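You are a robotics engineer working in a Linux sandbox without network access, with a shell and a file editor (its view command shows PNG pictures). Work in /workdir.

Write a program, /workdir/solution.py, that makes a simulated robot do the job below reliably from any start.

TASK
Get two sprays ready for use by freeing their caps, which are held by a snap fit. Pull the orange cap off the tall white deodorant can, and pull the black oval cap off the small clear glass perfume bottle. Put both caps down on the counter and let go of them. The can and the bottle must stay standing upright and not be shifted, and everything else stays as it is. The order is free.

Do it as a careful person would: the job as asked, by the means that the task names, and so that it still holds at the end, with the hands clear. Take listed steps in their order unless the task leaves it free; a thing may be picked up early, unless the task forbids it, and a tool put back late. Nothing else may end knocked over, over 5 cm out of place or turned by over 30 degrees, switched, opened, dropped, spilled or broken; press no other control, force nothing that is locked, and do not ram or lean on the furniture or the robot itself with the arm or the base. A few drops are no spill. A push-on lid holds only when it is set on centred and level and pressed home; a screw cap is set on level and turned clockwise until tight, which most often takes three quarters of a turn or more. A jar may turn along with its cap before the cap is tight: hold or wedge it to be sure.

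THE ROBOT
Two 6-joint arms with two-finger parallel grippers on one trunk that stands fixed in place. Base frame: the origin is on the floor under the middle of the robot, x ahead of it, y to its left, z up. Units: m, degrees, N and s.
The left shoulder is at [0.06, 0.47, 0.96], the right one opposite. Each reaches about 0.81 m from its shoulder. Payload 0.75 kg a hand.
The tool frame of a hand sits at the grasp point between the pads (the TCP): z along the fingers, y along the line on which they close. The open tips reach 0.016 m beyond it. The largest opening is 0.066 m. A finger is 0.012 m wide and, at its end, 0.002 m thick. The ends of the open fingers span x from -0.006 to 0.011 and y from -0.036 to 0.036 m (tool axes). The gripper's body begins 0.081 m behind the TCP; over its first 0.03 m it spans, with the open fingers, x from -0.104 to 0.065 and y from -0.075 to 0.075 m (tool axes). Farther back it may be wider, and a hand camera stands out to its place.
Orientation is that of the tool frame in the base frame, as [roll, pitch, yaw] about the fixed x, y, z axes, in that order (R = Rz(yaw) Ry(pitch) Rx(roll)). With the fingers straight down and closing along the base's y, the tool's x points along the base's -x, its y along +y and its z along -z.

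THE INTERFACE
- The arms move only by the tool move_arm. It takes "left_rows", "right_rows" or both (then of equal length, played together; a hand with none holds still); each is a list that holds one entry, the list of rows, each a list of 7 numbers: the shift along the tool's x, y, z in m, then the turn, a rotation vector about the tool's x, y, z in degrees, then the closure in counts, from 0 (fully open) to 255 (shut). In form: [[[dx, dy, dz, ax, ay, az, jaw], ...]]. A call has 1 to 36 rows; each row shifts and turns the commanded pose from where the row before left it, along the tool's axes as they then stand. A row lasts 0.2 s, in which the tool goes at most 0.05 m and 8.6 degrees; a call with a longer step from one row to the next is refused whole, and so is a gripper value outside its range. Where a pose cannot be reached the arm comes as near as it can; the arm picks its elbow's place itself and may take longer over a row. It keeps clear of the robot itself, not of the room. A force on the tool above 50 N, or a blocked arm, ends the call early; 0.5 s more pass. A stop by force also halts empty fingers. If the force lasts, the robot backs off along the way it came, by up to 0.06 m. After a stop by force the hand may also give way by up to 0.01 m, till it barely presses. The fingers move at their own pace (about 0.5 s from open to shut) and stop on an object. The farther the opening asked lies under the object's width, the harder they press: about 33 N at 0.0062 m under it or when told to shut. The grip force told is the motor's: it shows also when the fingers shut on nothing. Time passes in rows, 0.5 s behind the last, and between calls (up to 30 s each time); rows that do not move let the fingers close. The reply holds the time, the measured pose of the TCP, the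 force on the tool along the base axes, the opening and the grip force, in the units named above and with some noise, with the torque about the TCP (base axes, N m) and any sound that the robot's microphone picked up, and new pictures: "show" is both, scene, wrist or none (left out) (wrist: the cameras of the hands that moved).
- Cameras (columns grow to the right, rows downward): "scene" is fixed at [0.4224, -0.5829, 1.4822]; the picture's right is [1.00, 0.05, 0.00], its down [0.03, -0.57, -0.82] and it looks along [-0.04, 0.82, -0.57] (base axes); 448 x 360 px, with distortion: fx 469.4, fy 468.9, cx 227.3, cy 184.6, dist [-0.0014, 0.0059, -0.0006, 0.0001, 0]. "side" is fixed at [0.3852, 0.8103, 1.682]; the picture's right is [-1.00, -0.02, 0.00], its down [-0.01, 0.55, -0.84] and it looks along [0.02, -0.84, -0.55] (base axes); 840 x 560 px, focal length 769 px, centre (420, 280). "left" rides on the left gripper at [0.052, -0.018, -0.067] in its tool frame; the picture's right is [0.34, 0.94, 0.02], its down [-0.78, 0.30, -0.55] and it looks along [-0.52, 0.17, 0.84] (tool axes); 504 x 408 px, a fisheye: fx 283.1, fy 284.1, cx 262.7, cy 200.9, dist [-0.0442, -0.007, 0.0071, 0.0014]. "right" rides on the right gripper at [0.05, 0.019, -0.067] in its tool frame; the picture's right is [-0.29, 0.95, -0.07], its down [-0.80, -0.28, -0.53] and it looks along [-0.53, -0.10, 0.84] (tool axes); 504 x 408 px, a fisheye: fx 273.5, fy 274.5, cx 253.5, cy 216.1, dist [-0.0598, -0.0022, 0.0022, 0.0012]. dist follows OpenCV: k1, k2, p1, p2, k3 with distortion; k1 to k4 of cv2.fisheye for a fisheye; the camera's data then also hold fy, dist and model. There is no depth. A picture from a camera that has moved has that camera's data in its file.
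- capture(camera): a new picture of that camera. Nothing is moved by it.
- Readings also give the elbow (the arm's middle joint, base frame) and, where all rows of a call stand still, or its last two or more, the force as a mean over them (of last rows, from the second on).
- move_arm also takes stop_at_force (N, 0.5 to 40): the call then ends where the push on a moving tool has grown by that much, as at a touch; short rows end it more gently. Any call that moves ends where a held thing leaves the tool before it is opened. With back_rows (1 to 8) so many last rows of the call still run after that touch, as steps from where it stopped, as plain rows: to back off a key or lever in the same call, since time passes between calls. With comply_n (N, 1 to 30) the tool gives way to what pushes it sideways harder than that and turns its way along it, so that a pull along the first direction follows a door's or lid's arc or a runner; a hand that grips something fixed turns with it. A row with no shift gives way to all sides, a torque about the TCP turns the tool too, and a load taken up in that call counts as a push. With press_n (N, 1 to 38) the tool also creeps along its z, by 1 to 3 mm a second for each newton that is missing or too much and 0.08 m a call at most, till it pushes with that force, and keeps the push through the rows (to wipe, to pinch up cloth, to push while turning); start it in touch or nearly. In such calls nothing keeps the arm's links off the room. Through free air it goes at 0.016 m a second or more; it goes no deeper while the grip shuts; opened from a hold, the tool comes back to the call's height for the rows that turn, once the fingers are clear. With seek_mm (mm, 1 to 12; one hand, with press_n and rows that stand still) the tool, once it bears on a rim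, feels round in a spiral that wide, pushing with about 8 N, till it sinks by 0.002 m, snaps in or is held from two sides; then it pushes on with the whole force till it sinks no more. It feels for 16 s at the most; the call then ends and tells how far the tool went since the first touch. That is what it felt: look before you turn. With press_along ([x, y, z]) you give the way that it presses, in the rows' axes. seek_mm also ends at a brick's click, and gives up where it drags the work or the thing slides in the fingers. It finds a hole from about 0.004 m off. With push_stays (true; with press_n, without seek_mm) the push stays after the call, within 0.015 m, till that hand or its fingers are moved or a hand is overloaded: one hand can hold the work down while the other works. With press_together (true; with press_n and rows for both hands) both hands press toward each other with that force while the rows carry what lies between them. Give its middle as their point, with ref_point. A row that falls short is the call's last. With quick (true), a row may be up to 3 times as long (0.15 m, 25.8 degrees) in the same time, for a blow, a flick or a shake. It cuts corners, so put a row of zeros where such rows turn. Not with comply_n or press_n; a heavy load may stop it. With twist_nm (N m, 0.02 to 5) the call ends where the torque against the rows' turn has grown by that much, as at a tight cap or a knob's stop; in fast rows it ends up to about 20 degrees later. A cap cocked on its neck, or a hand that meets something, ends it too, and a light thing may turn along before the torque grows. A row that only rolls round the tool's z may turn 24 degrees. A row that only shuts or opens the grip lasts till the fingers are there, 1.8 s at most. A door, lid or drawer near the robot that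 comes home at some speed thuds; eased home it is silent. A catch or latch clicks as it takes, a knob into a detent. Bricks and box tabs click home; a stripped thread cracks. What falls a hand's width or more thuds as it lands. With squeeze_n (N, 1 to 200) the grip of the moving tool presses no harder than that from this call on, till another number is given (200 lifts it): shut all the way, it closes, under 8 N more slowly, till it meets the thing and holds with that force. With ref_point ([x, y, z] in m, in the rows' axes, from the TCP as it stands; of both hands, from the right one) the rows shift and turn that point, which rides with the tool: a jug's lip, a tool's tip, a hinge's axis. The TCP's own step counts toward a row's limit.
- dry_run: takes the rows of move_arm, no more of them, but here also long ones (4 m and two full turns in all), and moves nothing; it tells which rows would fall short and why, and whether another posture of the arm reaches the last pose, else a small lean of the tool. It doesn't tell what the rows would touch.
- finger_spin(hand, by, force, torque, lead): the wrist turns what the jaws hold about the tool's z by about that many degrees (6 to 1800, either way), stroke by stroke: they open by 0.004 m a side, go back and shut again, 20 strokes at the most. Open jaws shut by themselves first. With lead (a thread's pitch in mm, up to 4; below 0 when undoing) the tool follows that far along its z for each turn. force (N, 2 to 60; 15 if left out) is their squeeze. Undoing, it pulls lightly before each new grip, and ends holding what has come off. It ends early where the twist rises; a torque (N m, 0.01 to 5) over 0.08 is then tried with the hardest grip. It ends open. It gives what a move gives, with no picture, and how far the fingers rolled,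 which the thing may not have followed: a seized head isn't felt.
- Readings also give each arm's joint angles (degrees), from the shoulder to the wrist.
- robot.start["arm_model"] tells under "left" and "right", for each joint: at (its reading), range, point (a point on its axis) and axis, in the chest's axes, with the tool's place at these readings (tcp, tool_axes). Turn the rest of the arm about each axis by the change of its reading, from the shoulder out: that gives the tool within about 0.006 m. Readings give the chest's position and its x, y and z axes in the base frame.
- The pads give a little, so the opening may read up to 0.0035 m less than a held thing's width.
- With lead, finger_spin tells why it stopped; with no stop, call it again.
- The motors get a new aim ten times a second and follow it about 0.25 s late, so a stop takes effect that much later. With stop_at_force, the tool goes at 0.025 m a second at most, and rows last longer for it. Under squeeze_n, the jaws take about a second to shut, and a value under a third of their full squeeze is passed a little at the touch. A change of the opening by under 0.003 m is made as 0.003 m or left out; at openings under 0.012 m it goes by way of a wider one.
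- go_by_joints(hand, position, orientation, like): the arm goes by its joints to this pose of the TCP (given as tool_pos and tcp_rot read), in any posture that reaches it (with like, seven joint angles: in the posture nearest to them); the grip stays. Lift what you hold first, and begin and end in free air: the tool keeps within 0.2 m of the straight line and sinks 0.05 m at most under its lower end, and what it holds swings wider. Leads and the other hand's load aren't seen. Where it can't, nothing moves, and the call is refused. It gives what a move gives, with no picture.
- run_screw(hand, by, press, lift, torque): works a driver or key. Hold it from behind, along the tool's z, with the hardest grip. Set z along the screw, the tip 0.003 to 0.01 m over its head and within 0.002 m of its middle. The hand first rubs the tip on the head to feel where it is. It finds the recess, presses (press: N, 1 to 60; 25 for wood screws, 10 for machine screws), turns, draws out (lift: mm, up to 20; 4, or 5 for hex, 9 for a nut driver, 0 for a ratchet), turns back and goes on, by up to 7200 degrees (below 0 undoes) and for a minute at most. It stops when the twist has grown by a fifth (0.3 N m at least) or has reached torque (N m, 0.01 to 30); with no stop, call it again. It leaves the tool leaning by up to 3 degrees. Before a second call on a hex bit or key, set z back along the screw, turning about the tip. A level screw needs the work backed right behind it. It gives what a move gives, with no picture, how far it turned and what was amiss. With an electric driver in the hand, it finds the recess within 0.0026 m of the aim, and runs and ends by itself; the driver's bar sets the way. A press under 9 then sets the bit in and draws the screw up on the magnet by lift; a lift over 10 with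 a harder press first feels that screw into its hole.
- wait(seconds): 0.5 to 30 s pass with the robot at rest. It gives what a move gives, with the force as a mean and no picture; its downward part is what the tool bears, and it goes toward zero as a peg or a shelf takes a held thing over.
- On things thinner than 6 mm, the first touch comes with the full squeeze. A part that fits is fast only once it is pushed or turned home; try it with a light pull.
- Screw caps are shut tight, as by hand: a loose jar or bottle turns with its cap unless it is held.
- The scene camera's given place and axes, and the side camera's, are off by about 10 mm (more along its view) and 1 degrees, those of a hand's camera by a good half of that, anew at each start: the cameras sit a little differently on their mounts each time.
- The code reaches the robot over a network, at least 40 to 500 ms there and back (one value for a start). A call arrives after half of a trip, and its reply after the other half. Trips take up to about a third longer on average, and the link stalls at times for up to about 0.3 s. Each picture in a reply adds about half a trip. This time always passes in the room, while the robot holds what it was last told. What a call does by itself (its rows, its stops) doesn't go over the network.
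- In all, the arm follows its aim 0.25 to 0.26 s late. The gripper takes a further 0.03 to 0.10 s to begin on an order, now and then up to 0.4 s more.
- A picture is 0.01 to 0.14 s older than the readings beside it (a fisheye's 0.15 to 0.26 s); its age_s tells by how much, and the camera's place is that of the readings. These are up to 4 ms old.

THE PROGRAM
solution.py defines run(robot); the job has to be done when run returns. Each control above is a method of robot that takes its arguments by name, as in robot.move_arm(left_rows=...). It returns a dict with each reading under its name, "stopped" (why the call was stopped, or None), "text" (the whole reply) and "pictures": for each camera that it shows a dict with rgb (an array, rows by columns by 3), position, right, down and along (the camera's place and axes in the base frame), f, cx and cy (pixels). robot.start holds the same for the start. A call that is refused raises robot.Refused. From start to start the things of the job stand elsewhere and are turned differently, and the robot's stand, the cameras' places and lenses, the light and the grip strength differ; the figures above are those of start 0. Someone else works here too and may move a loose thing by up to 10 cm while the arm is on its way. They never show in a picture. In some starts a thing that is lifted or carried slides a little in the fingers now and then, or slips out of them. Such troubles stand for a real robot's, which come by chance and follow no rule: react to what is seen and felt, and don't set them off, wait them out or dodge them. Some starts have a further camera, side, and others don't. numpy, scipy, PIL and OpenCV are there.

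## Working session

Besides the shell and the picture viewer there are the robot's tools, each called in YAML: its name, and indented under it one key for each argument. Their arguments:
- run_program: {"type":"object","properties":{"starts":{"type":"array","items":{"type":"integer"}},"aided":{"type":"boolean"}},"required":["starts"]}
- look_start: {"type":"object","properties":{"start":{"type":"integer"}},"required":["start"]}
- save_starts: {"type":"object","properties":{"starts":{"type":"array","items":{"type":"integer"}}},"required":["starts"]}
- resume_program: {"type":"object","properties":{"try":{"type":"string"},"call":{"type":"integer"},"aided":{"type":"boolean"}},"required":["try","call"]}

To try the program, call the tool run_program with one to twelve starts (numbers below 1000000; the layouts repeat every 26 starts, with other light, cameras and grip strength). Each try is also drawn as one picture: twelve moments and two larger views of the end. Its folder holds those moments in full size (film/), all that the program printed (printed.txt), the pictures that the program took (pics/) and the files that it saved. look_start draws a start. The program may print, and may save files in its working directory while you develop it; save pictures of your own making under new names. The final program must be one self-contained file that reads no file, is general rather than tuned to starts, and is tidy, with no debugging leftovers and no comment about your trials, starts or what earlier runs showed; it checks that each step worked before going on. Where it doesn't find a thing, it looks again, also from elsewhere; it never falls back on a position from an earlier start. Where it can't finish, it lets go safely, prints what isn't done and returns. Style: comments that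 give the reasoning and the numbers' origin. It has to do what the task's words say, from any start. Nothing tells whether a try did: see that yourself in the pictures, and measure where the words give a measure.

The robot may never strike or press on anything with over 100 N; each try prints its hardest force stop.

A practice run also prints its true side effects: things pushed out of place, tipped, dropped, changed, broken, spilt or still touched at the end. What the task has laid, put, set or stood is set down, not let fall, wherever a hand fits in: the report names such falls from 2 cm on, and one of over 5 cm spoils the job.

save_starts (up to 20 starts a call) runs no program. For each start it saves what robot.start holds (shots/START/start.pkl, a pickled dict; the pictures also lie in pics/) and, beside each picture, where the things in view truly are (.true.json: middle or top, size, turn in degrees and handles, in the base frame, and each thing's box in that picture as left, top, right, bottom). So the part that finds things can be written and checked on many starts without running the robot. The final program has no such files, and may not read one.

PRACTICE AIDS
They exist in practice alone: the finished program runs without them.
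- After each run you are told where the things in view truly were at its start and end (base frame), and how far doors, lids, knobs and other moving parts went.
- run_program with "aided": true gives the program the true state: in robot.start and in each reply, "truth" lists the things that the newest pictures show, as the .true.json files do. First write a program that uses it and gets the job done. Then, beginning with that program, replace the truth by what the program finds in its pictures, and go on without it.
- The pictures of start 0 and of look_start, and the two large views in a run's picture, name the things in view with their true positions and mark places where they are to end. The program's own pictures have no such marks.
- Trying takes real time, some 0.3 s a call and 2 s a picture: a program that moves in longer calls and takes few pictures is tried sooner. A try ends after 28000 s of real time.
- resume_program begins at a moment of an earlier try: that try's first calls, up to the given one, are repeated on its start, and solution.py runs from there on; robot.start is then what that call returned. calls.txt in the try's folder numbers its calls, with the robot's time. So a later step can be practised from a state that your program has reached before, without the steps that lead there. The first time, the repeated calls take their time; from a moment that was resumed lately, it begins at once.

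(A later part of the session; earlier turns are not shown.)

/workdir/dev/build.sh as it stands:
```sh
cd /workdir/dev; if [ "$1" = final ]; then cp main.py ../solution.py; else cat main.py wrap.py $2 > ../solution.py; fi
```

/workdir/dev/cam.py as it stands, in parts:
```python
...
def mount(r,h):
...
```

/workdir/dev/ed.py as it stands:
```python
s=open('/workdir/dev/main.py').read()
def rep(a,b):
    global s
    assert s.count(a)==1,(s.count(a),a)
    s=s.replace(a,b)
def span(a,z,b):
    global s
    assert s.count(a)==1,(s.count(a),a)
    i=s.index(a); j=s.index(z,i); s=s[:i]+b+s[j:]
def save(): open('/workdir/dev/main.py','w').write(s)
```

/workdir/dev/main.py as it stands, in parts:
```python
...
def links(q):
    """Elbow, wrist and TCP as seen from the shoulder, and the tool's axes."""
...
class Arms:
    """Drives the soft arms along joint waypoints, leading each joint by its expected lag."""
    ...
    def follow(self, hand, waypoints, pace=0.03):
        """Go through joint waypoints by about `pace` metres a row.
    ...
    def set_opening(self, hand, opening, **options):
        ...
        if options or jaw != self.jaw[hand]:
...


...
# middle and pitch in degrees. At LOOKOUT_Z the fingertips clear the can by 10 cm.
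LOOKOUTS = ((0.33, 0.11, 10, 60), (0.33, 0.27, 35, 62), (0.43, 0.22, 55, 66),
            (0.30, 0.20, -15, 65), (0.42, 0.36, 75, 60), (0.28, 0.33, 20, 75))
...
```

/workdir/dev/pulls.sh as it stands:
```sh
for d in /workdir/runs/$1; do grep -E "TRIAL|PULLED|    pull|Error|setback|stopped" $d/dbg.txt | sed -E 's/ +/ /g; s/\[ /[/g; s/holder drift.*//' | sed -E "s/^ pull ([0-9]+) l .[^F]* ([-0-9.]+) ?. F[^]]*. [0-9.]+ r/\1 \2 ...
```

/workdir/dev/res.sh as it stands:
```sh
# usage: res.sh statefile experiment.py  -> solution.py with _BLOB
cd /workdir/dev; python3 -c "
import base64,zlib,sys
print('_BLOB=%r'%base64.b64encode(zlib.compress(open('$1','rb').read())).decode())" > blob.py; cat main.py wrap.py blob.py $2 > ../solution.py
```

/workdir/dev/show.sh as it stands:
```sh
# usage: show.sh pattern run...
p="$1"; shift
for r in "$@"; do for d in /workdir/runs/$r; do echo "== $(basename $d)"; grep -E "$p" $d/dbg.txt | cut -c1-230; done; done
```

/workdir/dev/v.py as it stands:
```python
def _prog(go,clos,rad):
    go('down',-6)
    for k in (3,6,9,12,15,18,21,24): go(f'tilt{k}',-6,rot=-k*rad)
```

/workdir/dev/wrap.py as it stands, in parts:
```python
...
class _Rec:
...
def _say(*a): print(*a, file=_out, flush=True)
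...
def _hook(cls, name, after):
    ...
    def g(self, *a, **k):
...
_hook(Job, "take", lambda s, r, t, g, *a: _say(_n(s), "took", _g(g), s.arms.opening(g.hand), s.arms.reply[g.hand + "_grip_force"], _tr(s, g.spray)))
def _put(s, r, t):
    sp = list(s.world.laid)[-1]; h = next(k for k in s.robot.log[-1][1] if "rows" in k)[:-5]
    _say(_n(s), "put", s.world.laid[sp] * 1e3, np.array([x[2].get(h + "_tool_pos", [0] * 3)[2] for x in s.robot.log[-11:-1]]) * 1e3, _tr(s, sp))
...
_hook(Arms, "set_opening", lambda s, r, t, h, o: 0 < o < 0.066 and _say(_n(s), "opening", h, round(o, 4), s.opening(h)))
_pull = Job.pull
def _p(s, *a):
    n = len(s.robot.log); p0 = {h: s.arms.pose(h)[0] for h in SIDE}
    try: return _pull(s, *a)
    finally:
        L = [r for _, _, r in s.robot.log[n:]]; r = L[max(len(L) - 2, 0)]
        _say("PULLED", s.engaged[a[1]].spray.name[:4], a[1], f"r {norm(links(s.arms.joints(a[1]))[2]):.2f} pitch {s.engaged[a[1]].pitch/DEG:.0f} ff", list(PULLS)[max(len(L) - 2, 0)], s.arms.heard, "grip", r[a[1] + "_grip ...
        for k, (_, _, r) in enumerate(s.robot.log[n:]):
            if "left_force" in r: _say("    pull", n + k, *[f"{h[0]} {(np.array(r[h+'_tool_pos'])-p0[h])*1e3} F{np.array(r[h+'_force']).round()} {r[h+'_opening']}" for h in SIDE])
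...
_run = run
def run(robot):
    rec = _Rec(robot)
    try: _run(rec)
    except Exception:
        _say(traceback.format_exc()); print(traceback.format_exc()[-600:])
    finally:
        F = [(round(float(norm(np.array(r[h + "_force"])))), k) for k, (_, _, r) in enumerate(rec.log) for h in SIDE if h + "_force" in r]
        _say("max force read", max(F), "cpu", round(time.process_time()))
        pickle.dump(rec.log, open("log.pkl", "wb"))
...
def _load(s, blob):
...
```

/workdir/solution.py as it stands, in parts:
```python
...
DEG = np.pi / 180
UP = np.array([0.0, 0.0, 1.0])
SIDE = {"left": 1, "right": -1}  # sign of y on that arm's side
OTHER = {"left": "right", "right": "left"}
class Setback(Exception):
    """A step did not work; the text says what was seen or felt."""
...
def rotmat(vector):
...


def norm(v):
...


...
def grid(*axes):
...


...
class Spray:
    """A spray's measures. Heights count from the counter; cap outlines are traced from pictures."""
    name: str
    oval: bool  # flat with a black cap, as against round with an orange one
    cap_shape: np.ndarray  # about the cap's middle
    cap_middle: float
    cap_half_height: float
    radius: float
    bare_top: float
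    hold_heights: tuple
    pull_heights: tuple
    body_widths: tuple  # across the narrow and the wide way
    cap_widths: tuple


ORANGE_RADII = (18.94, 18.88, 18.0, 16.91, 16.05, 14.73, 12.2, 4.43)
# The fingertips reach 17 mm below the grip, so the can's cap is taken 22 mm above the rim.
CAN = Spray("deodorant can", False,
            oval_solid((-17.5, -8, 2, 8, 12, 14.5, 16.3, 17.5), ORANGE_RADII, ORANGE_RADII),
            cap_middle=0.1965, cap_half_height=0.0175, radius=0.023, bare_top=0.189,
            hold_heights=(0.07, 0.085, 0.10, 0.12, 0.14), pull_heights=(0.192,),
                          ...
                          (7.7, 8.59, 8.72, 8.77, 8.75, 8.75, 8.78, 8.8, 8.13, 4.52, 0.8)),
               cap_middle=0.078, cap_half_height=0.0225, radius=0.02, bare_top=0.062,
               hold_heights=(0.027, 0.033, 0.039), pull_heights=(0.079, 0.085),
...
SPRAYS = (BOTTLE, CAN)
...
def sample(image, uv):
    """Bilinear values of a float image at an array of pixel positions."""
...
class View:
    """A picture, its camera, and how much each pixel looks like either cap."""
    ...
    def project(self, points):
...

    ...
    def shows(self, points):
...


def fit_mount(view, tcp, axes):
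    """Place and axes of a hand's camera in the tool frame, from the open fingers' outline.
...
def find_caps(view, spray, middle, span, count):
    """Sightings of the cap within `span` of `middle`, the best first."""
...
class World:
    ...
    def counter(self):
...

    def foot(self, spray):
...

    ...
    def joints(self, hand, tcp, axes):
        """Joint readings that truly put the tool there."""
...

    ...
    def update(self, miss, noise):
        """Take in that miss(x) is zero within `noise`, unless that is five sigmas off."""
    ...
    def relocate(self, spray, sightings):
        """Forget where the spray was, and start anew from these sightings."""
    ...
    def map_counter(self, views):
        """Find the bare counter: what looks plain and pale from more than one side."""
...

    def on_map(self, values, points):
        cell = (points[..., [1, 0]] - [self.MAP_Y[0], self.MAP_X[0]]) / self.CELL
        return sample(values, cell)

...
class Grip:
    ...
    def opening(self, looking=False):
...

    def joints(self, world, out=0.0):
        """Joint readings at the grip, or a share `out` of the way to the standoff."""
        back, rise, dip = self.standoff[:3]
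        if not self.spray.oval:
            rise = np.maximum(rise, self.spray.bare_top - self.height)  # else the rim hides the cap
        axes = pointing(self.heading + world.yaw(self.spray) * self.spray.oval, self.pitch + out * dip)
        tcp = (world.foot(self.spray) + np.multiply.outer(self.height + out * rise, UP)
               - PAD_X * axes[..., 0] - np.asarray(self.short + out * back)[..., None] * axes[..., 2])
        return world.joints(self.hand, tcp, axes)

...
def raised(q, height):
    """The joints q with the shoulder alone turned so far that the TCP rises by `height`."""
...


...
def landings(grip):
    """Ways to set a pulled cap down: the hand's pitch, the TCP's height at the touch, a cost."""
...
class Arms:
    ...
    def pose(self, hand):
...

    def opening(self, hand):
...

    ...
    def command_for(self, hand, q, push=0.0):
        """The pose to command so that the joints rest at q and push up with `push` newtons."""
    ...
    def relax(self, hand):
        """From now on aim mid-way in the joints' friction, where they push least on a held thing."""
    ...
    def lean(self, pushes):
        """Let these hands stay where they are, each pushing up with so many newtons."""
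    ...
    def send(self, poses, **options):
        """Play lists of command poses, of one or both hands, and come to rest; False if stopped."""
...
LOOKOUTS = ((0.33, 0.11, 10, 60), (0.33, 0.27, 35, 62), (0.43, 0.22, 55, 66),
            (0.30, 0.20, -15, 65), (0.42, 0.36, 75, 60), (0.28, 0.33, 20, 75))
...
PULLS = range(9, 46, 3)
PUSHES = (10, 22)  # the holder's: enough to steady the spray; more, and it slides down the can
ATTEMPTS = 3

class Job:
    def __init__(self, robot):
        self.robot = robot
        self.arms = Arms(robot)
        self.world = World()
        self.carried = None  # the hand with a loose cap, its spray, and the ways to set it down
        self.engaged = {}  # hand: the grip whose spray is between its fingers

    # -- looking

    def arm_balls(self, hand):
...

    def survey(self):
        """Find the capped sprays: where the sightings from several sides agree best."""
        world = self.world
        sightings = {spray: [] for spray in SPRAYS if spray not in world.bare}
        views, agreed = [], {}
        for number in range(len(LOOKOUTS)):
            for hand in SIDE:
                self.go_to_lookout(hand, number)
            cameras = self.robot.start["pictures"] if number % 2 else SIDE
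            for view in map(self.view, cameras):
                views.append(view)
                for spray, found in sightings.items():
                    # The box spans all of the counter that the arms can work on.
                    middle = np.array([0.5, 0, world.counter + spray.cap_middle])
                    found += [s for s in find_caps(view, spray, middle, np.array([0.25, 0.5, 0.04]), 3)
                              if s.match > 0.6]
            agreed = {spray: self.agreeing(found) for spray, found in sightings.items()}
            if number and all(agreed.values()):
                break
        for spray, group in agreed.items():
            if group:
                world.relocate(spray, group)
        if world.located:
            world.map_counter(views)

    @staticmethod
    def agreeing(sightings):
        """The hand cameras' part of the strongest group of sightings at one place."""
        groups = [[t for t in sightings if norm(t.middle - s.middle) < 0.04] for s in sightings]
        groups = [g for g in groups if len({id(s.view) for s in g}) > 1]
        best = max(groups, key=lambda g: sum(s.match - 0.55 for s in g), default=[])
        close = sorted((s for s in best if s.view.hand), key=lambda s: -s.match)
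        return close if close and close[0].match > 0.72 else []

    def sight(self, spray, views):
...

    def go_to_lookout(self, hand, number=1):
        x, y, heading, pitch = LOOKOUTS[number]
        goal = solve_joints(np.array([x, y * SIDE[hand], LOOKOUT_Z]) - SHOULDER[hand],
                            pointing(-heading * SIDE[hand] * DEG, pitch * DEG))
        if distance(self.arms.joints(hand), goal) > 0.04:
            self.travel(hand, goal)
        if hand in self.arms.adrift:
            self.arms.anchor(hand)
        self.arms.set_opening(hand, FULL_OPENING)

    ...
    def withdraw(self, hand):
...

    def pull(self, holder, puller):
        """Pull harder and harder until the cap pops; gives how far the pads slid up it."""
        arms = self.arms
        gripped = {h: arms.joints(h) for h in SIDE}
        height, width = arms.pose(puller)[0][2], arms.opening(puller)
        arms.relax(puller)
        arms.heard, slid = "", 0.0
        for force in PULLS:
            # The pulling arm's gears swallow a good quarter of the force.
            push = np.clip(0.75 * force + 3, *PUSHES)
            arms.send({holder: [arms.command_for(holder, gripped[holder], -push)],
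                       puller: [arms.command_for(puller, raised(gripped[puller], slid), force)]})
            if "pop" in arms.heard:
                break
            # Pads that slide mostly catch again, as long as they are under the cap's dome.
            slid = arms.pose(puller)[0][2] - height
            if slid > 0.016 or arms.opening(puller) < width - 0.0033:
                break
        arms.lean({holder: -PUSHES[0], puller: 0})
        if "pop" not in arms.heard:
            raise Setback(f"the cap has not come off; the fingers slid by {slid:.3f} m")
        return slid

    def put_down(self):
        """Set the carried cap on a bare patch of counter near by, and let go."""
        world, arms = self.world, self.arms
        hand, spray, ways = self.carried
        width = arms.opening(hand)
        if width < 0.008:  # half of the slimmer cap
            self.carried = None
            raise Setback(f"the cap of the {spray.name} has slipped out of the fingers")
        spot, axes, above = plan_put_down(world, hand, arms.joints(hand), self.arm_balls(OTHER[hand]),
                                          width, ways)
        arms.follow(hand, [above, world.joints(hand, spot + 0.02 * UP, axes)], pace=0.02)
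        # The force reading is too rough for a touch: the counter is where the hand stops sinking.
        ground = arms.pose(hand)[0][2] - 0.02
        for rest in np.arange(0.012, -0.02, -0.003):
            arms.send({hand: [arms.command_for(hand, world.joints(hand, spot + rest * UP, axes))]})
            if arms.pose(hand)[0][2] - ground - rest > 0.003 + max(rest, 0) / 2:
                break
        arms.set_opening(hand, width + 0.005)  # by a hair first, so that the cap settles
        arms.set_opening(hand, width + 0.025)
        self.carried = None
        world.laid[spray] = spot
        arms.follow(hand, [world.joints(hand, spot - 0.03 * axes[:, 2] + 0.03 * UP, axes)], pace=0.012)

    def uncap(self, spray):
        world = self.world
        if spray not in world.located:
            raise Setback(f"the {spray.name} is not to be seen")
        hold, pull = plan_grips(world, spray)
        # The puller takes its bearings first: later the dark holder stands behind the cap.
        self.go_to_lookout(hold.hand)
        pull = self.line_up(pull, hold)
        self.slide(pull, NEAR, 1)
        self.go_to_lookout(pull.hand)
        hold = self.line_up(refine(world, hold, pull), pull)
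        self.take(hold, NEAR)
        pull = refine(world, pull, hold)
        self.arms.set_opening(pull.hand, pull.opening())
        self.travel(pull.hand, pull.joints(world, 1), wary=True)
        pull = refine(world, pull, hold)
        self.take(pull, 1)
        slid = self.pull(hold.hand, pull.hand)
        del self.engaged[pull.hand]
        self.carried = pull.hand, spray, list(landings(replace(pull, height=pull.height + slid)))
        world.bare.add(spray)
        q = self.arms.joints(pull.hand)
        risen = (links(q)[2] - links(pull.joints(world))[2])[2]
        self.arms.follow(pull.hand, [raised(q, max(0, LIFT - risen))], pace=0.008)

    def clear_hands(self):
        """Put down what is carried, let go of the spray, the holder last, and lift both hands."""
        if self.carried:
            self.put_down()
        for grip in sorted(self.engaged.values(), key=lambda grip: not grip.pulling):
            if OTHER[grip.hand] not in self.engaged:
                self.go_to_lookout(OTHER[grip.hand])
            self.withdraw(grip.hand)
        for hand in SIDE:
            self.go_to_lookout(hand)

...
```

```bash
cd /workdir/dev; cat > e.py <<'EOF'
from ed import *
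span('    def pull(self, holder, puller):', '    def put_down(self):', '''    def pull(self, grip, lever):
        """Pull harder and harder until the cap pops; gives how far the pads slid up it.

        A tight cap is also levered sideways, in the sense of `lever` (1, -1, or 0 for not).
        """
        arms, puller, holder = self.arms, grip.hand, OTHER[grip.hand]
        gripped = {h: arms.joints(h) for h in SIDE}
        widths = {h: arms.opening(h) for h in SIDE}
        height = arms.pose(puller)[0][2]
        arms.relax(puller)
        arms.heard, slid = "", 0.0
        for force in PULLS:
            push = np.clip(0.75 * force + 3, *PUSHES)  # the gears swallow a good quarter of the pull
            tcp, axes = arms.command_for(puller, raised(gripped[puller], slid), force)
            cant = lever * np.interp(force, (15, 33), (0, 12 * DEG)) * np.cross(axes[:, 1], UP)
            arms.send({holder: [arms.command_for(holder, gripped[holder], -push)],
                       puller: [(tcp, rotmat(cant) @ axes)]})
            if "pop" in arms.heard:
                break
            # Pads that slide mostly catch again, but not on the cap's dome: that begins
            # 16 mm above the grip, where the cap is 3.3 mm narrower.
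            slid = arms.pose(puller)[0][2] - height
            if slid > 0.016 or any(arms.opening(h) < widths[h] - 0.0033 for h in SIDE):
                break
        arms.lean({holder: -PUSHES[0], puller: 0})
        if "pop" not in arms.heard:
            raise Setback(f"the cap of the {grip.spray.name} has not popped; "
                          f"the fingers slid by {slid:.3f} m")
        return slid

''')
rep('''    def put_down(self):''','''    def put_down(self, hand):''')
rep('''        hand, spray, ways = self.carried
''','''        spray, ways = self.carried[hand]
''')
rep('''            self.carried = None
            raise Setback''','''            del self.carried[hand]
            raise Setback''')
rep('''        self.carried = None
        world.laid''','''        del self.carried[hand]
        world.laid''')
rep('''        self.carried = None  # the hand with a loose cap, its spray, and the ways to set it down
        self.engaged = {}  # hand: the grip whose spray is between its fingers
''','''        self.engaged = {}  # hand: the grip whose spray is between its fingers
        self.carried = {}  # hand: the spray whose loose cap it holds, and the ways to set that down
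        self.finished = {}  # spray: whether its loose cap was then seen on the counter
''')
rep('''    def uncap(self, spray):
''','''    def uncap(self, spray, tries_before):
        """Hold the spray with one hand, and pull and lift its cap off with the other."""
''')
span('''        slid = self.pull(hold.hand, pull.hand)''','''        world.bare.add(spray)''','''        # Canted pads bite better on the round cap's taper; the oval one has straight faces.
        slid = self.pull(pull, 0 if spray.oval else SIDE[pull.hand] * (-1) ** tries_before)
        del self.engaged[pull.hand]
        self.carried[pull.hand] = spray, list(landings(replace(pull, height=pull.height + slid)))
''')
span('''    def clear_hands(self):''','''def run(robot):''','''    def retire(self, hand):
        """Put down what the hand carries or let go of its spray, and lift it clear."""
        if hand in self.carried:
            self.put_down(hand)
        if hand in self.engaged:
            self.withdraw(hand)
        self.go_to_lookout(hand)

    def clear_hands(self):
        """Retire both hands, the holder last; one that is hemmed in tries again after the other."""
        hands = sorted(SIDE, key=lambda h: h in self.engaged and not self.engaged[h].pulling)
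        for _ in range(2):
            hands = [h for h in hands if not any(self.attempt(self.retire, h) for _ in range(3))]
        return not hands

    def attempt(self, step, *args):
        """Run a step and tell whether it worked. A fit with nothing to go by raises ValueError."""
        try:
            step(*args)
        except (Setback, self.robot.Refused, ValueError) as trouble:
            print(f"Setback: {trouble}.")
            return False
        return True

    def run(self):
        for hand in SIDE:
            view = View(self.robot.start["pictures"][hand])
            self.world.mount[hand] = fit_mount(view, *self.arms.pose(hand))
        self.attempt(self.survey)
        for tries_before, spray in itertools.product(range(TRIES), SPRAYS):
            if spray in self.world.bare:
                continue
            self.attempt(self.uncap, spray, tries_before)
            if not self.clear_hands():
                print("Not done: the hands are not clear.")
                break
            self.attempt(self.survey)
        for spray in SPRAYS:
            if spray not in self.world.bare:
                print(f"Not done: the cap is still on the {spray.name}.")
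            elif not self.finished.get(spray):
                print(f"Not done: the cap of the {spray.name} is off, but not seen on the counter.")


''')
rep('ATTEMPTS = 3','TRIES = 4  # for each spray')
span('''    def survey(self):''','''    @staticmethod
    def agreeing''','''    def survey(self):
        """Find the capped sprays and a cap that has just come off, from more sides if need be."""
        world = self.world
        sightings = {spray: [] for spray in SPRAYS if spray not in world.bare}
        loose = world.bare - self.finished.keys()
        views, agreed, lying = [], {}, {}
        for number, lookout in enumerate(LOOKOUTS):
            for hand in SIDE:
                self.go_to_lookout(hand, lookout)
            cameras = self.robot.start["pictures"] if number % 2 and sightings else SIDE
            for view in map(self.view, cameras):
                views.append(view)
                for spray, found in sightings.items():
                    # The box spans all of the counter that the arms can work on.
                    middle = np.array([0.5, 0, world.counter + spray.cap_middle])
                    found += [s for s in find_caps(view, spray, middle, np.array([0.25, 0.5, 0.04]), 3)
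                              if s.match > 0.6]
            agreed = {spray: self.agreeing(found) for spray, found in sightings.items()}
            lying = {spray: world.find_loose_cap(spray, views) for spray in loose}
            if (number or not sightings) and all(agreed.values()) and all(lying.values()):
                break
        self.finished.update(lying)
        for spray, group in agreed.items():
            if group:
                world.relocate(spray, group)
        if world.located and sightings:
            world.map_counter(views)

''')
rep('''    def go_to_lookout(self, hand, number=1):
        x, y, heading, pitch = LOOKOUTS[number]''','''    def go_to_lookout(self, hand, lookout=LOOKOUTS[1]):
        x, y, heading, pitch = lookout''')
rep('''    def on_map(self, values, points):''','''    def find_loose_cap(self, spray, views):
        """Look for the cap's colour, from two sides, on counter that was bare; True if it shows."""
        cells = grid(self.MAP_X, self.MAP_Y, [self.counter + 0.009])  # inside a cap, however it lies
        cells = cells[(self.free.ravel() > 0)
                      & np.all([norm(cells - self.foot(s)) > 0.04 for s in self.located], 0)]
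        views = [view for view in views if view.hand]  # the fixed cameras are too far off
        seen = np.array([view.shows(cells) for view in views])
        like = seen & [sample(view.likeness[spray], view.project(cells)) > 0.6 for view in views]
        cells = cells[like.sum(0) >= np.maximum(2, 0.7 * seen.sum(0))]
        together = norm(cells[:, None] - cells) < 0.02
        if not len(cells) or together.sum(1).max() < 5:  # half of the slim cap's foot
            return False
        self.laid[spray] = cells[together[together.sum(1).argmax()]].mean(0)
        return True

    def on_map(self, values, points):''')
# measures
rep('''    bare_top: float
''','''    bare_top: float  # of the spray button under the cap
''')
rep('bare_top=0.189','bare_top=0.207')
rep('bare_top=0.062','bare_top=0.078')
rep('''            rise = np.maximum(rise, self.spray.bare_top - self.height)  # else the rim hides the cap''',
'''            # From lower down, the can's rim would hide the cap.
            rise = np.maximum(rise, self.spray.cap_middle - 0.0075 - self.height)''')
rep('''# The fingertips reach 17 mm below the grip, so the can's cap is taken 22 mm above the rim.''',
'''# The orange cap tapers upward, so it is taken as low as keeps the fingertips off the can's rim.''')
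save()
EOF
python3 e.py
python3 - <<'EOF'
s=open('/workdir/dev/wrap.py').read()
s=s.replace('def _put(s, r, t):\n    sp = list(s.world.laid)[-1]; h = next(k for k in s.robot.log[-1][1] if "rows" in k)[:-5]','def _put(s, r, t, h):\n    sp = list(s.world.laid)[-1]')
s=s.replace('''    try: return _pull(s, *a)
    finally:
''','''    try: return _pull(s, *a)
    finally:
        a = OTHER[a[0].hand], a[0].hand
''')
s=s.replace('_pull = Job.pull','_hook(World, "find_loose_cap", lambda s, r, t, sp, v: _say("loose", sp.name, len(v), r, s.laid.get(sp, np.zeros(3)) * 1e3))\n_pull = Job.pull')
open('/workdir/dev/wrap.py','w').write(s)
EOF
sh build.sh dev; python3 -c "import ast;ast.parse(open('/workdir/solution.py').read())"; python3 - <<'EOF'
import pickle
L=pickle.load(open('/workdir/runs/026_start19/log.pkl','rb'))
for n,k,r in L[::-1]:
    T=[t for t in r.get('truth',[]) if 'button' in t['name']]
    if T: print(T); break
EOF
```

```text
[{'name': 'small perfume button', 'centre': [0.426, -0.23, 0.935], 'handles': [[0.426, -0.23, 0.939]], 'moves': 'slides', 'axis': [0.0, 0.0, -1.0], 'now': -0.0, 'shut_open': [0.0, 0.003]}]
```

```bash
cd /workdir/dev && cat > e.py <<'EOF'
from ed import *
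rep('bare_top=0.078','bare_top=0.075')
rep('LOOKOUTS = ((0.33, 0.11, 10, 60), (0.33, 0.27, 35, 62),','LOOKOUTS = ((0.33, 0.27, 35, 62), (0.33, 0.11, 10, 60),')
rep('lookout=LOOKOUTS[1]','lookout=LOOKOUTS[0]')
save()
EOF
python3 e.py; sh build.sh dev
```

```text
(no output)
```

run_program:
  starts: [2080,2081,2082,2083,2084,2085,2086,2087]

```text
start 2080: the program ran to its end; ended at 240 s after 122 calls; force stops 0; side effects: none; picture: runs/037_start2080/film.png
truly, at the start (base frame, m): deodorant can middle [0.528, -0.005, 0.957], turned -147.0 degrees; small perfume bottle middle [0.504, -0.119, 0.894], turned -80.0 degrees; deodorant cap middle [0.528, -0.005, 1.06], turned -147.0 degrees; black perfume cap middle [0.504, -0.119, 0.941], turned -80.0 degrees
truly, at the end (base frame, m): deodorant can middle [0.529, -0.005, 0.957], turned -147.0 degrees; small perfume bottle middle [0.504, -0.121, 0.894], turned -80.0 degrees; small perfume button middle [0.504, -0.121, 0.932], slid to -0.0 (shut 0.0, open 0.003); deodorant button middle [0.529, -0.005, 1.06], slid to -0.0 (shut 0.0, open 0.003); deodorant cap middle [0.533, -0.218, 0.88], turned -147.0 degrees; black perfume cap middle [0.453, -0.019, 0.872], turned -17.0 degrees
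truly, parts that move: left vanity cupboard door turns from 0 (shut) to 108 (open) degrees: 0 at the start, 0 to 0 on the way, 0 at the end; top vanity drawer slides from 0 (shut) to 575 (open) mm: 0 at the start, 0 to 0 on the way, 0 at the end; mirror light button slides from 0 (shut) to 3 (open) mm: -0 at the start, -0 to -0 on the way, -0 at the end; small perfume button slides from 0 (shut) to 3 (open) mm: -0 at the start, -0 to -0 on the way, -0 at the end; toothbrush button slides from 0 (shut) to 2 (open) mm: -0 at the start, -0 to -0 on the way, -0 at the end; deodorant button slides from 0 (shut) to 3 (open) mm: -0 at the start, -0 to -0 on the way, -0 at the end

start 2081: the program ran to its end; ended at 254 s after 138 calls; force stops 4, the hardest at 50 N; side effects: none; picture: runs/037_start2081/film.png
truly, at the start (base frame, m): deodorant can middle [0.396, 0.055, 0.959], turned 173.0 degrees; small perfume bottle middle [0.435, -0.217, 0.895], turned -90.0 degrees; black perfume cap middle [0.435, -0.217, 0.942], turned -90.0 degrees; deodorant cap middle [0.396, 0.055, 1.061], turned 173.0 degrees; hairbrush middle [0.582, -0.129, 0.884], turned -118.0 degrees; yellow sponge middle [0.591, -0.361, 0.877]
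truly, at the end (base frame, m): deodorant can middle [0.395, 0.056, 0.959], turned 173.0 degrees; small perfume bottle middle [0.438, -0.22, 0.895], turned -89.0 degrees; deodorant button middle [0.395, 0.056, 1.062], slid to -0.0 (shut 0.0, open 0.003); small perfume button middle [0.438, -0.22, 0.934], slid to -0.0 (shut 0.0, open 0.003); black perfume cap middle [0.374, -0.138, 0.887], turned -88.0 degrees; deodorant cap middle [0.473, -0.049, 0.882], turned 172.0 degrees; hairbrush middle [0.582, -0.129, 0.884], turned -118.0 degrees
truly, parts that move: toothbrush button slides from 0 (shut) to 2 (open) mm: -0 at the start, -0 to -0 on the way, -0 at the end; left vanity cupboard door turns from 0 (shut) to 108 (open) degrees: 0 at the start, 0 to 0 on the way, 0 at the end; top vanity drawer slides from 0 (shut) to 575 (open) mm: 0 at the start, 0 to 0 on the way, 0 at the end; small perfume button slides from 0 (shut) to 3 (open) mm: -0 at the start, -0 to -0 on the way, -0 at the end; dryer switch slides from 0 (shut) to 16 (open) mm: -0 at the start, -0 to -0 on the way, -0 at the end; second vanity drawer slides from 0 (shut) to 575 (open) mm: 0 at the start, 0 to 0 on the way, 0 at the end; deodorant button slides from 0 (shut) to 3 (open) mm: -0 at the start, -0 to -0 on the way, -0 at the end

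start 2082: the program ran to its end; ended at 398 s after 188 calls; force stops 3, the hardest at 50 N; side effects: none; picture: runs/037_start2082/film.png
truly, at the start (base frame, m): deodorant can middle [0.368, 0.006, 0.953], turned -83.0 degrees; small perfume bottle middle [0.463, -0.147, 0.89], turned -86.0 degrees; deodorant cap middle [0.368, 0.006, 1.055], turned -83.0 degrees; black perfume cap middle [0.463, -0.147, 0.937], turned -86.0 degrees
truly, at the end (base frame, m): deodorant can middle [0.358, 0.007, 0.953], turned -82.0 degrees; small perfume bottle middle [0.465, -0.148, 0.89], turned -86.0 degrees; deodorant button middle [0.358, 0.007, 1.056], slid to -0.0 (shut 0.0, open 0.003); small perfume button middle [0.465, -0.148, 0.928], slid to -0.0 (shut 0.0, open 0.003); deodorant cap middle [0.41, -0.241, 0.876], turned -82.0 degrees; yellow sponge middle [0.616, -0.306, 0.872]; nail brush middle [0.678, 0.169, 0.875], turned -110.0 degrees; black perfume cap middle [0.633, 0.047, 0.881], turned -61.0 degrees; hairbrush middle [0.611, -0.069, 0.878], turned -31.0 degrees; lid middle [0.716, -0.303, 0.907], turned -93.0 degrees
truly, parts that move: toothbrush button slides from 0 (shut) to 2 (open) mm: -0 at the start, -0 to -0 on the way, -0 at the end; left vanity cupboard door turns from 0 (shut) to 108 (open) degrees: 0 at the start, 0 to 0 on the way, 0 at the end; top vanity drawer slides from 0 (shut) to 575 (open) mm: 0 at the start, 0 to 0 on the way, 0 at the end; small perfume button slides from 0 (shut) to 3 (open) mm: -0 at the start, -0 to -0 on the way, -0 at the end; deodorant button slides from 0 (shut) to 3 (open) mm: -0 at the start, -0 to -0 on the way, -0 at the end
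Setback: the cap of the deodorant can has not popped; the fingers slid by 0.075 m.

start 2083: the program ran to its end; ended at 235 s after 124 calls; force stops 0; side effects: none; picture: runs/037_start2083/film.png
truly, at the start (base frame, m): deodorant can middle [0.588, 0.136, 0.956], turned -55.0 degrees; small perfume bottle middle [0.526, -0.128, 0.893], turned -87.0 degrees; black perfume cap middle [0.526, -0.128, 0.94], turned -87.0 degrees; deodorant cap middle [0.588, 0.136, 1.059], turned -55.0 degrees
truly, at the end (base frame, m): deodorant can middle [0.588, 0.136, 0.957], turned -55.0 degrees; small perfume bottle middle [0.527, -0.129, 0.893], turned -87.0 degrees; deodorant button middle [0.588, 0.136, 1.06], slid to -0.0 (shut 0.0, open 0.003); small perfume button middle [0.527, -0.129, 0.931], slid to -0.0 (shut 0.0, open 0.003); deodorant cap middle [0.527, 0.225, 0.879], turned -54.0 degrees; black perfume cap middle [0.464, -0.06, 0.871], turned 21.0 degrees
truly, parts that move: toothbrush button slides from 0 (shut) to 2 (open) mm: -0 at the start, -0 to -0 on the way, -0 at the end; top vanity drawer slides from 0 (shut) to 575 (open) mm: 0 at the start, 0 to 0 on the way, 0 at the end; left vanity cupboard door turns from 0 (shut) to 108 (open) degrees: 0 at the start, 0 to 0 on the way, 0 at the end; mirror light button slides from 0 (shut) to 3 (open) mm: -0 at the start, -0 to -0 on the way, -0 at the end; small perfume button slides from 0 (shut) to 3 (open) mm: -0 at the start, -0 to -0 on the way, -0 at the end; dryer switch slides from 0 (shut) to 16 (open) mm: -0 at the start, -0 to -0 on the way, -0 at the end; second vanity drawer slides from 0 (shut) to 575 (open) mm: 0 at the start, 0 to 0 on the way, 0 at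 the end; deodorant button slides from 0 (shut) to 3 (open) mm: -0 at the start, -0 to -0 on the way, -0 at the end

start 2084: the program ran to its end; ended at 233 s after 117 calls; force stops 0; side effects: none; picture: runs/037_start2084/film.png
truly, at the start (base frame, m): deodorant can middle [0.396, 0.1, 0.95], turned 1.0 degrees; small perfume bottle middle [0.467, -0.119, 0.887], turned -77.0 degrees; deodorant cap middle [0.396, 0.1, 1.052], turned 1.0 degrees; black perfume cap middle [0.467, -0.119, 0.934], turned -77.0 degrees; hairbrush middle [0.646, -0.068, 0.875], turned -93.0 degrees
truly, at the end (base frame, m): deodorant can middle [0.396, 0.1, 0.95], turned 1.0 degrees; small perfume bottle middle [0.47, -0.12, 0.887], turned -77.0 degrees; deodorant button middle [0.396, 0.1, 1.053], slid to -0.0 (shut 0.0, open 0.003); small perfume button middle [0.47, -0.12, 0.925], slid to -0.0 (shut 0.0, open 0.003); deodorant cap middle [0.426, -0.21, 0.873], turned 1.0 degrees
truly, parts that move: left vanity cupboard door turns from 0 (shut) to 108 (open) degrees: 0 at the start, 0 to 0 on the way, 0 at the end; dryer switch slides from 0 (shut) to 16 (open) mm: -0 at the start, -0 to -0 on the way, -0 at the end; small perfume button slides from 0 (shut) to 3 (open) mm: -0 at the start, -0 to -0 on the way, -0 at the end; top vanity drawer slides from 0 (shut) to 575 (open) mm: 0 at the start, 0 to 0 on the way, 0 at the end; second vanity drawer slides from 0 (shut) to 575 (open) mm: 0 at the start, 0 to 0 on the way, 0 at the end; deodorant button slides from 0 (shut) to 3 (open) mm: -0 at the start, -0 to -0 on the way, -0 at the end

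start 2085: the program ran to its end; ended at 251 s after 135 calls; force stops 0; side effects: none; picture: runs/037_start2085/film.png
truly, at the start (base frame, m): deodorant can middle [0.456, 0.146, 0.958], turned 153.0 degrees; small perfume bottle middle [0.466, -0.186, 0.894], turned -103.0 degrees; deodorant cap middle [0.456, 0.146, 1.06], turned 153.0 degrees; black perfume cap middle [0.466, -0.186, 0.941], turned -103.0 degrees
truly, at the end (base frame, m): deodorant can middle [0.455, 0.147, 0.958], turned 153.0 degrees; small perfume bottle middle [0.469, -0.187, 0.894], turned -103.0 degrees; deodorant button middle [0.455, 0.147, 1.061], slid to -0.0 (shut 0.0, open 0.003); small perfume button middle [0.469, -0.187, 0.933], slid to -0.0 (shut 0.0, open 0.003); deodorant cap middle [0.486, 0.291, 0.881], turned 152.0 degrees; black perfume cap middle [0.451, -0.106, 0.872], turned -118.0 degrees
truly, parts that move: top vanity drawer slides from 0 (shut) to 575 (open) mm: 0 at the start, 0 to 0 on the way, 0 at the end; left vanity cupboard door turns from 0 (shut) to 108 (open) degrees: 0 at the start, 0 to 0 on the way, 0 at the end; small perfume button slides from 0 (shut) to 3 (open) mm: -0 at the start, -0 to -0 on the way, -0 at the end; second vanity drawer slides from 0 (shut) to 575 (open) mm: 0 at the start, 0 to 0 on the way, 0 at the end; dryer switch slides from 0 (shut) to 16 (open) mm: -0 at the start, -0 to -0 on the way, -0 at the end; deodorant button slides from 0 (shut) to 3 (open) mm: -0 at the start, -0 to -0 on the way, -0 at the end

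start 2086: the program ran to its end; ended at 266 s after 132 calls; force stops 0; side effects: none; picture: runs/037_start2086/film.png
truly, at the start (base frame, m): deodorant can middle [0.347, 0.103, 0.949], turned 171.0 degrees; small perfume bottle middle [0.48, -0.094, 0.886], turned -91.0 degrees; deodorant cap middle [0.347, 0.103, 1.052], turned 171.0 degrees; black perfume cap middle [0.48, -0.094, 0.933], turned -91.0 degrees; hairbrush middle [0.603, 0.033, 0.875], turned -126.0 degrees
truly, at the end (base frame, m): deodorant can middle [0.348, 0.102, 0.95], turned 171.0 degrees; small perfume bottle middle [0.482, -0.095, 0.886], turned -91.0 degrees; deodorant button middle [0.348, 0.102, 1.053], slid to -0.0 (shut 0.0, open 0.003); deodorant cap middle [0.457, 0.215, 0.872], turned -175.0 degrees; small perfume button middle [0.482, -0.095, 0.924], slid to -0.0 (shut 0.0, open 0.003); nail brush middle [0.573, 0.3, 0.872], turned -103.0 degrees; black perfume cap middle [0.501, 0.107, 0.864], turned 37.0 degrees
truly, parts that move: left vanity cupboard door turns from 0 (shut) to 108 (open) degrees: 0 at the start, 0 to 0 on the way, 0 at the end; toothbrush button slides from 0 (shut) to 2 (open) mm: -0 at the start, -0 to -0 on the way, -0 at the end; top vanity drawer slides from 0 (shut) to 575 (open) mm: 0 at the start, 0 to 0 on the way, 0 at the end; second vanity drawer slides from 0 (shut) to 575 (open) mm: 0 at the start, 0 to 0 on the way, 0 at the end; small perfume button slides from 0 (shut) to 3 (open) mm: -0 at the start, -0 to -0 on the way, -0 at the end; third vanity drawer slides from 0 (shut) to 575 (open) mm: 0 at the start, 0 to 0 on the way, 0 at the end; deodorant button slides from 0 (shut) to 3 (open) mm: -0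 at the start, -0 to -0 on the way, -0 at the end

start 2087: the program ran to its end; ended at 240 s after 126 calls; force stops 0; side effects: none; picture: runs/037_start2087/film.png
truly, at the start (base frame, m): deodorant can middle [0.349, 0.05, 0.945], turned -149.0 degrees; small perfume bottle middle [0.461, -0.136, 0.882], turned -92.0 degrees; deodorant cap middle [0.349, 0.05, 1.047], turned -149.0 degrees; black perfume cap middle [0.461, -0.136, 0.929], turned -92.0 degrees
truly, at the end (base frame, m): deodorant can middle [0.349, 0.049, 0.945], turned -149.0 degrees; small perfume bottle middle [0.464, -0.137, 0.882], turned -90.0 degrees; deodorant button middle [0.349, 0.049, 1.048], slid to -0.0 (shut 0.0, open 0.003); small perfume button middle [0.464, -0.137, 0.92], slid to -0.0 (shut 0.0, open 0.003); deodorant cap middle [0.447, 0.164, 0.868], turned -148.0 degrees; black perfume cap middle [0.504, -0.043, 0.873], turned -91.0 degrees
truly, parts that move: toothbrush button slides from 0 (shut) to 2 (open) mm: -0 at the start, -0 to -0 on the way, -0 at the end; left vanity cupboard door turns from 0 (shut) to 108 (open) degrees: 0 at the start, 0 to 0 on the way, 0 at the end; mirror light button slides from 0 (shut) to 3 (open) mm: -0 at the start, -0 to -0 on the way, -0 at the end; top vanity drawer slides from 0 (shut) to 575 (open) mm: 0 at the start, 0 to 0 on the way, 0 at the end; small perfume button slides from 0 (shut) to 3 (open) mm: -0 at the start, -0 to -0 on the way, -0 at the end; second vanity drawer slides from 0 (shut) to 575 (open) mm: 0 at the start, 0 to 0 on the way, 0 at the end; deodorant button slides from 0 (shut) to 3 (open) mm: -0 at the start, -0 to -0 on the way, -0 at the end
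```

```bash
cd /workdir/dev; sh show.sh "loose|stopped" '037*' | cut -c1-110;  sed -n '/plan deod/,$p' ../runs/037_start2082/dbg.txt | grep -E "plan|took|PULLED|    pull|settle" | sed -E 's/ +/ /g; s/\[ /[/g' | cut -c1-150
```

```text
== 037_start2080
loose perfume bottle 2 True [452.7 -21.1 873.9]
loose perfume bottle 6 True [452.6 -21.2 874.1]
loose deodorant can 2 True [ 535.1 -219.4  874. ]
== 037_start2081
   !! 46 stops so far: 1, the hardest at 50 N | stopped in row 4 (left hand): the force on the tool passed its
   !! 47 stops so far: 2, the hardest at 50 N | stopped in row 3 (left hand): the force on the tool passed its
   !! 48 stops so far: 3, the hardest at 50 N | stopped in row 4 (left hand): the force on the tool passed its
   !! 50 heard: pop | stops so far: 4, the hardest at 50 N | stopped in row 3 (left hand): the force on the to
loose perfume bottle 2 True [ 739.7 -107.4  875.3]
loose perfume bottle 6 True [793.1 189.8 875.2]
loose deodorant can 2 False [470.  -45.  888.5]
loose deodorant can 4 True [473.6 -45.6 875.6]
== 037_start2082
loose perfume bottle 2 True [636.3  50.3 867.7]
loose perfume bottle 6 True [638.   50.7 867.6]
   !! 104 stops so far: 1, the hardest at 50 N | stopped in row 3 (right hand): the force on the tool passed i
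   !! 105 stops so far: 2, the hardest at 50 N | stopped in row 4 (right hand): the force on the tool passed i
   !! 106 stops so far: 3, the hardest at 50 N | stopped in row 4 (right hand): the force on the tool passed i
   !! 107 stops so far: 3, the hardest at 50 N | stopped in row 4 (right hand): the held thing left the tool; 
loose deodorant can 2 False [ 410.  -240.   894.6]
loose deodorant can 4 False [ 410.  -240.   894.6]
loose deodorant can 6 True [ 413.8 -239.9  867.5]
== 037_start2083
loose perfume bottle 2 True [471.8 -59.9 872.1]
loose perfume bottle 6 True [470.4 -59.9 871.7]
loose deodorant can 2 True [538.8 221.  871.9]
== 037_start2084
loose perfume bottle 2 True [820.4 139.8 863.4]
loose perfume bottle 6 True [805.3 125.3 863.2]
loose deodorant can 2 True [ 434.1 -205.6  863.1]
== 037_start2085
loose perfume bottle 2 True [ 449.9 -110.4  872.9]
loose perfume bottle 6 True [ 450.7 -113.3  872.8]
loose deodorant can 2 True [481.2 287.6 872.4]
== 037_start2086
loose perfume bottle 2 True [500.8 100.8 866. ]
loose perfume bottle 6 True [500.8 100.8 865.7]
loose deodorant can 2 True [459.8 209.6 864.8]
== 037_start2087
loose perfume bottle 2 True [749.1 -49.1 860.6]
loose perfume bottle 6 True [ 739.1 -129.3  860.6]
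loose deodorant can 2 True [444.9 161.3 860.5]
plan deodorant can hold left head 24 pitch 18 h 0.07 short 0.0 so 0 w 46.0 | pull right head 63 pitch 68 h 0.192 short 0.009 so 0 w 37.0 gaps 38 43 24
#88 settle left 0.23 [-0.6 -0.4 -0.1] [-0.6 0.1 -0.2] q [-75.7 51.8 58.5 68.9 91.7 -112.4] [0.1, -6.4, 4.4]
#90 took left head 24 pitch 18 h 0.07 short 0.0 so 0 w 46.0 0.043 27.9 []
#95 settle right 0.86 [0.1 -0.2 1.3] [0. -0.4 0.1] q [56.9 29.2 50.8 -0.1 78.6 -5.6] [16.4, 24.6, 10.7]
#98 took right head 63 pitch 68 h 0.192 short 0.009 so 0 w 37.0 0.0355 28.3 []
PULLED deod right r 0.59 pitch 68 ff 33 grip 22.8 open 0.035 0.0 holder drift [-0.7 1.8 -6.6]
 pull 99 l [-0.1 0. 0. ] F[0. 7. 8.] 0.043 r [0. 0.2 1.4] F[-9. -16. -20.] 0.035
 pull 100 l [0. 0.2 0. ] F[4. -14. 10.] 0.043 r [0.4 0.8 3.8] F[5. 8. -5.] 0.0346
 pull 101 l [0.5 0.4 -0.9] F[3. -7. 12.] 0.043 r [1. 1.6 6.2] F[12. 15. -2.] 0.0343
 pull 102 l [0.5 0.5 -1.4] F[-2. 18. 13.] 0.0427 r [0.4 1.9 10. ] F[5. 9. -10.] 0.0336
 pull 103 l [0.6 1. -1.9] F[2. -1. 15.] 0.0427 r [-1.6 4.4 10.7] F[19. 31. 1.] 0.0336
 pull 104 l [1. 2.2 -5.3] F[-1. 8. -1.] 0.0415 r [-2.7 6.5 12.5] F[7. 12. 10.] 0.0336
 pull 105 l [1.4 2.5 -5.3] F[-2. 6. 0.] 0.0415 r [-3. 7.7 13.1] F[12. 22. 14.] 0.0338
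 pull 106 l [1.7 2.8 -5.6] F[-1. 6. 0.] 0.0415 r [-2.8 7.6 14.9] F[12. 21. 16.] 0.0338
 pull 107 l [-0.8 1.8 -6.6] F[-1. 5. 0.] 0.0413 r [-4.1 -6.5 75. ] F[3. 6. 6.] 0.0
 pull 108 l [-0.7 1.8 -6.6] F[-1. 5. 0.] 0.0413 r [-4. -6.7 75.6] F[-1. -2. -10.] 0.0
plan deodorant can hold left head 23 pitch 18 h 0.07 short 0.0 so 0 w 46.0 | pull right head 64 pitch 68 h 0.192 short 0.009 so 0 w 37.0 gaps 38 43 24
#144 settle left 0.29 [0.1 0.4 -0.5] [-0.3 0. 0. ] q [-76.2 51.3 59.7 68.9 91.9 -113. ] [-0.4, -6.3, 4.4]
#146 took left head 23 pitch 18 h 0.07 short 0.0 so 0 w 46.0 0.0432 28.7 []
#149 settle right 0.89 [-0. -0.9 -1.3] [0.1 0.2 -0.1] q [57.2 28.6 52.4 0.3 77.9 -5.4] [2.1, 1.0, 5.3]
#152 took right head 64 pitch 68 h 0.192 short 0.009 so 0 w 37.0 0.0365 29.0 []
PULLED deod right r 0.58 pitch 68 ff 24 pop grip 27.1 open 0.0365 0.0334 holder drift [-0.3 1.2 -4.2]
 pull 153 l [0. 0. 0.] F[5. -18. 10.] 0.043 r [0. 0. -0.1] F[-4. -5. -13.] 0.0365
 pull 154 l [0.5 0.3 -0.1] F[-1. 9. 9.] 0.043 r [1. 0.9 1.6] F[9. 17. -1.] 0.036
 pull 155 l [0.5 0.9 -0.5] F[-2. 8. 12.] 0.0427 r [1. 0.9 2. ] F[-5. -5. -18.] 0.036
 pull 156 l [0.3 1.5 -2.7] F[0. 2. 13.] 0.0415 r [-0.1 2. 6.3] F[-5. -4. -17.] 0.0353
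 pull 157 l [0.1 1.3 -3.1] F[2. -1. 15.] 0.0415 r [0.5 2.4 14.1] F[-3. -2. -18.] 0.0336
 pull 158 l [-0.4 1.2 -4.1] F[3. -11. 16.] 0.0413 r [-1.2 -1.4 41.8] F[-1. 0. -9.] 0.0334
 pull 159 l [-0.3 1.2 -4.2] F[-1. 1. 8.] 0.0413 r [-1.5 -1.7 43.4] F[-12. -17. -13.] 0.0334
```

```bash
cd /workdir/dev && cat > x_prof.py <<'EOF'
def _x(s):
    _load(s,_BLOB); a=s.arms; a.adrift=set(); w=s.world
    G=[g for g in s.engaged.values() if g.pulling][0]; h=G.hand
    for z in _Z:
        a.set_opening(h,.046); g=replace(G,height=z); q=g.joints(w); a.follow(h,[q]); _st(a,h,q,(.002,.001,.0007))
        a.set_opening(h,0,squeeze_n=7); o=a.opening(h); a.set_opening(h,0,squeeze_n=200)
        _say('TRIAL',f'{1e3*(z+(links(a.joints(h))[2]-links(q)[2])[2]):.1f}',o,a.opening(h),a.reply[h+'_grip_force'])
    if _PULL:
        s.engaged[h]=g
        try: s.pull(g,0)
        except Setback: pass
_st=Arms.settle
Job.run=_x
EOF
echo "_Z=np.arange(.213,.186,-.002); _PULL=False" > v.py;  sh res.sh ../runs/037_start2082/state98.pkl "x_prof.py v.py"
```

```text
(no output)
```

resume_program:
  try: "037_start2082"
  call: 98

```text
start 2082: the program ran to its end; ended at 357 s after 92 calls; force stops 0; side effects: deodorant is still touched; deodorant/cap is still touched; picture: runs/038_start2082/film.png
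truly, at the start (base frame, m): deodorant can middle [0.368, 0.006, 0.953], turned -83.0 degrees; small perfume bottle middle [0.463, -0.147, 0.89], turned -86.0 degrees; deodorant cap middle [0.368, 0.006, 1.055], turned -83.0 degrees; black perfume cap middle [0.463, -0.147, 0.937], turned -86.0 degrees
truly, at the end (base frame, m): deodorant can middle [0.367, 0.008, 0.953], turned -84.0 degrees; small perfume bottle middle [0.465, -0.148, 0.89], turned -86.0 degrees; deodorant cap middle [0.368, 0.009, 1.056], turned -83.0 degrees; small perfume button middle [0.465, -0.148, 0.928], slid to -0.0 (shut 0.0, open 0.003); black perfume cap middle [0.633, 0.047, 0.881], turned -61.0 degrees; hairbrush middle [0.611, -0.069, 0.878], turned -31.0 degrees; top vanity drawer middle [0.622, 0.254, 0.742], slid to 0.0 (shut 0.0, open 0.575); yellow sponge middle [0.616, -0.306, 0.872]; comb middle [0.763, -0.138, 0.86], turned -103.0 degrees
truly, parts that move: toothbrush button slides from 0 (shut) to 2 (open) mm: -0 at the start, -0 to -0 on the way, -0 at the end; left vanity cupboard door turns from 0 (shut) to 108 (open) degrees: 0 at the start, 0 to 0 on the way, 0 at the end; top vanity drawer slides from 0 (shut) to 575 (open) mm: 0 at the start, 0 to 0 on the way, 0 at the end; small perfume button slides from 0 (shut) to 3 (open) mm: -0 at the start, -0 to -0 on the way, -0 at the end
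```

```bash
cd /workdir/dev && sh pulls.sh '038*'
```

```text
TRIAL 213.4 0.0329 0.0324 27.3
TRIAL 208.7 0.0336 0.0326 28.5
TRIAL 209.2 0.0331 0.0326 28.1
TRIAL 206.4 0.0336 0.0331 27.9
TRIAL 208.7 0.0334 0.0326 28.6
TRIAL 200.7 0.0348 0.0341 27.9
TRIAL 201.6 0.0346 0.0338 29.1
TRIAL 196.2 0.0358 0.0348 28.5
TRIAL 195.4 0.0355 0.035 28.4
TRIAL 198.8 0.035 0.0343 28.0
TRIAL 192.3 0.0362 0.0355 27.4
TRIAL 193.3 0.036 0.0355 28.2
TRIAL 189.9 0.0367 0.036 28.3
TRIAL 189.3 0.0406 0.0365 28.7
```

```bash
cd /workdir/dev; cat > x_rep.py <<'EOF'
def _x(s):
    _load(s,_BLOB); a=s.arms; a.adrift=set(); w=s.world
    G=[g for g in s.engaged.values() if g.pulling][0]; h=G.hand; o=OTHER[h]
    for tag,z,prog in _T:
        a.set_opening(h,.048); a.lean({o:-10}); g=replace(G,height=z); q=g.joints(w); a.trim[h][:]=0
        a.follow(h,[raised(q,.008),q]); _st(a,h,q,(.002,.001,.001))
        a.set_opening(h,0,squeeze_n=7); a.set_opening(h,0,squeeze_n=200)
        J={k:a.joints(k) for k in SIDE}; p0=a.pose(h)[0]; h0=a.pose(o)[0]; a.heard=''; a.relax(h); w0=a.opening(h)
        ax=links(J[h])[3]; clos=ax[:,1]; rad=np.cross(clos,UP); log=[]; S={'up':0}
        def go(f,tilt=0,dr=0,dc=0,tw=0,**op):
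            t,R=a.command_for(h,raised(J[h],S['up']),f)
            a.send({o:[a.command_for(o,J[o],-np.clip(.75*f+3,10,_PUSH))],h:[(t+(dr*rad+dc*clos)/1e3,rotmat((tilt*rad+tw*UP)*DEG)@R)]},**op)
            d=a.pose(h)[0]-p0
            if 'pop' in a.heard: log.append(f'{f}:POP'); raise StopIteration
            S['up']=d[2]; log.append(f'{f}:{d[2]*1e3:.0f}/{d@rad*1e3:.0f}')
            if d[2]>.205-z+.003 and d[2]>.006 or a.reply['stopped']: raise StopIteration
        try: prog(go)
        except StopIteration: pass
        a.lean({o:-10,h:0}); popped='pop' in a.heard; txt=' '.join(log)
        if popped:
            a.heard=''; q=raised(J[h],S['up']); a.follow(h,[raised(q,.02),raised(q,.012)]); _st(a,h,raised(q,.012),(.001,.0007,.002))
            for f in (0,-10,-20,-30,-38):
                a.send({h:[a.command_for(h,q,f)]})
                if a.heard: break
            txt+=f' | recap {f} {a.heard} {(a.pose(h)[0]-p0)[2]*1e3:.1f}'; a.lean({h:0})
        _say('TRIAL',tag,z,w0,txt)
        if popped and not a.heard and (a.pose(h)[0]-p0)[2]-S['up']>.002: break
_st=Arms.settle
Job.run=_x
EOF
cat > v.py <<'EOF'
_PUSH=18
def _ramp(go):
    for f in range(6,37,3): go(f)
_T=[('ramp',.192,_ramp),('ramp',.202,_ramp)]*3
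EOF
sh res.sh ../runs/019_start1055/state90.pkl "x_rep.py v.py"
```

```text
(no output)
```

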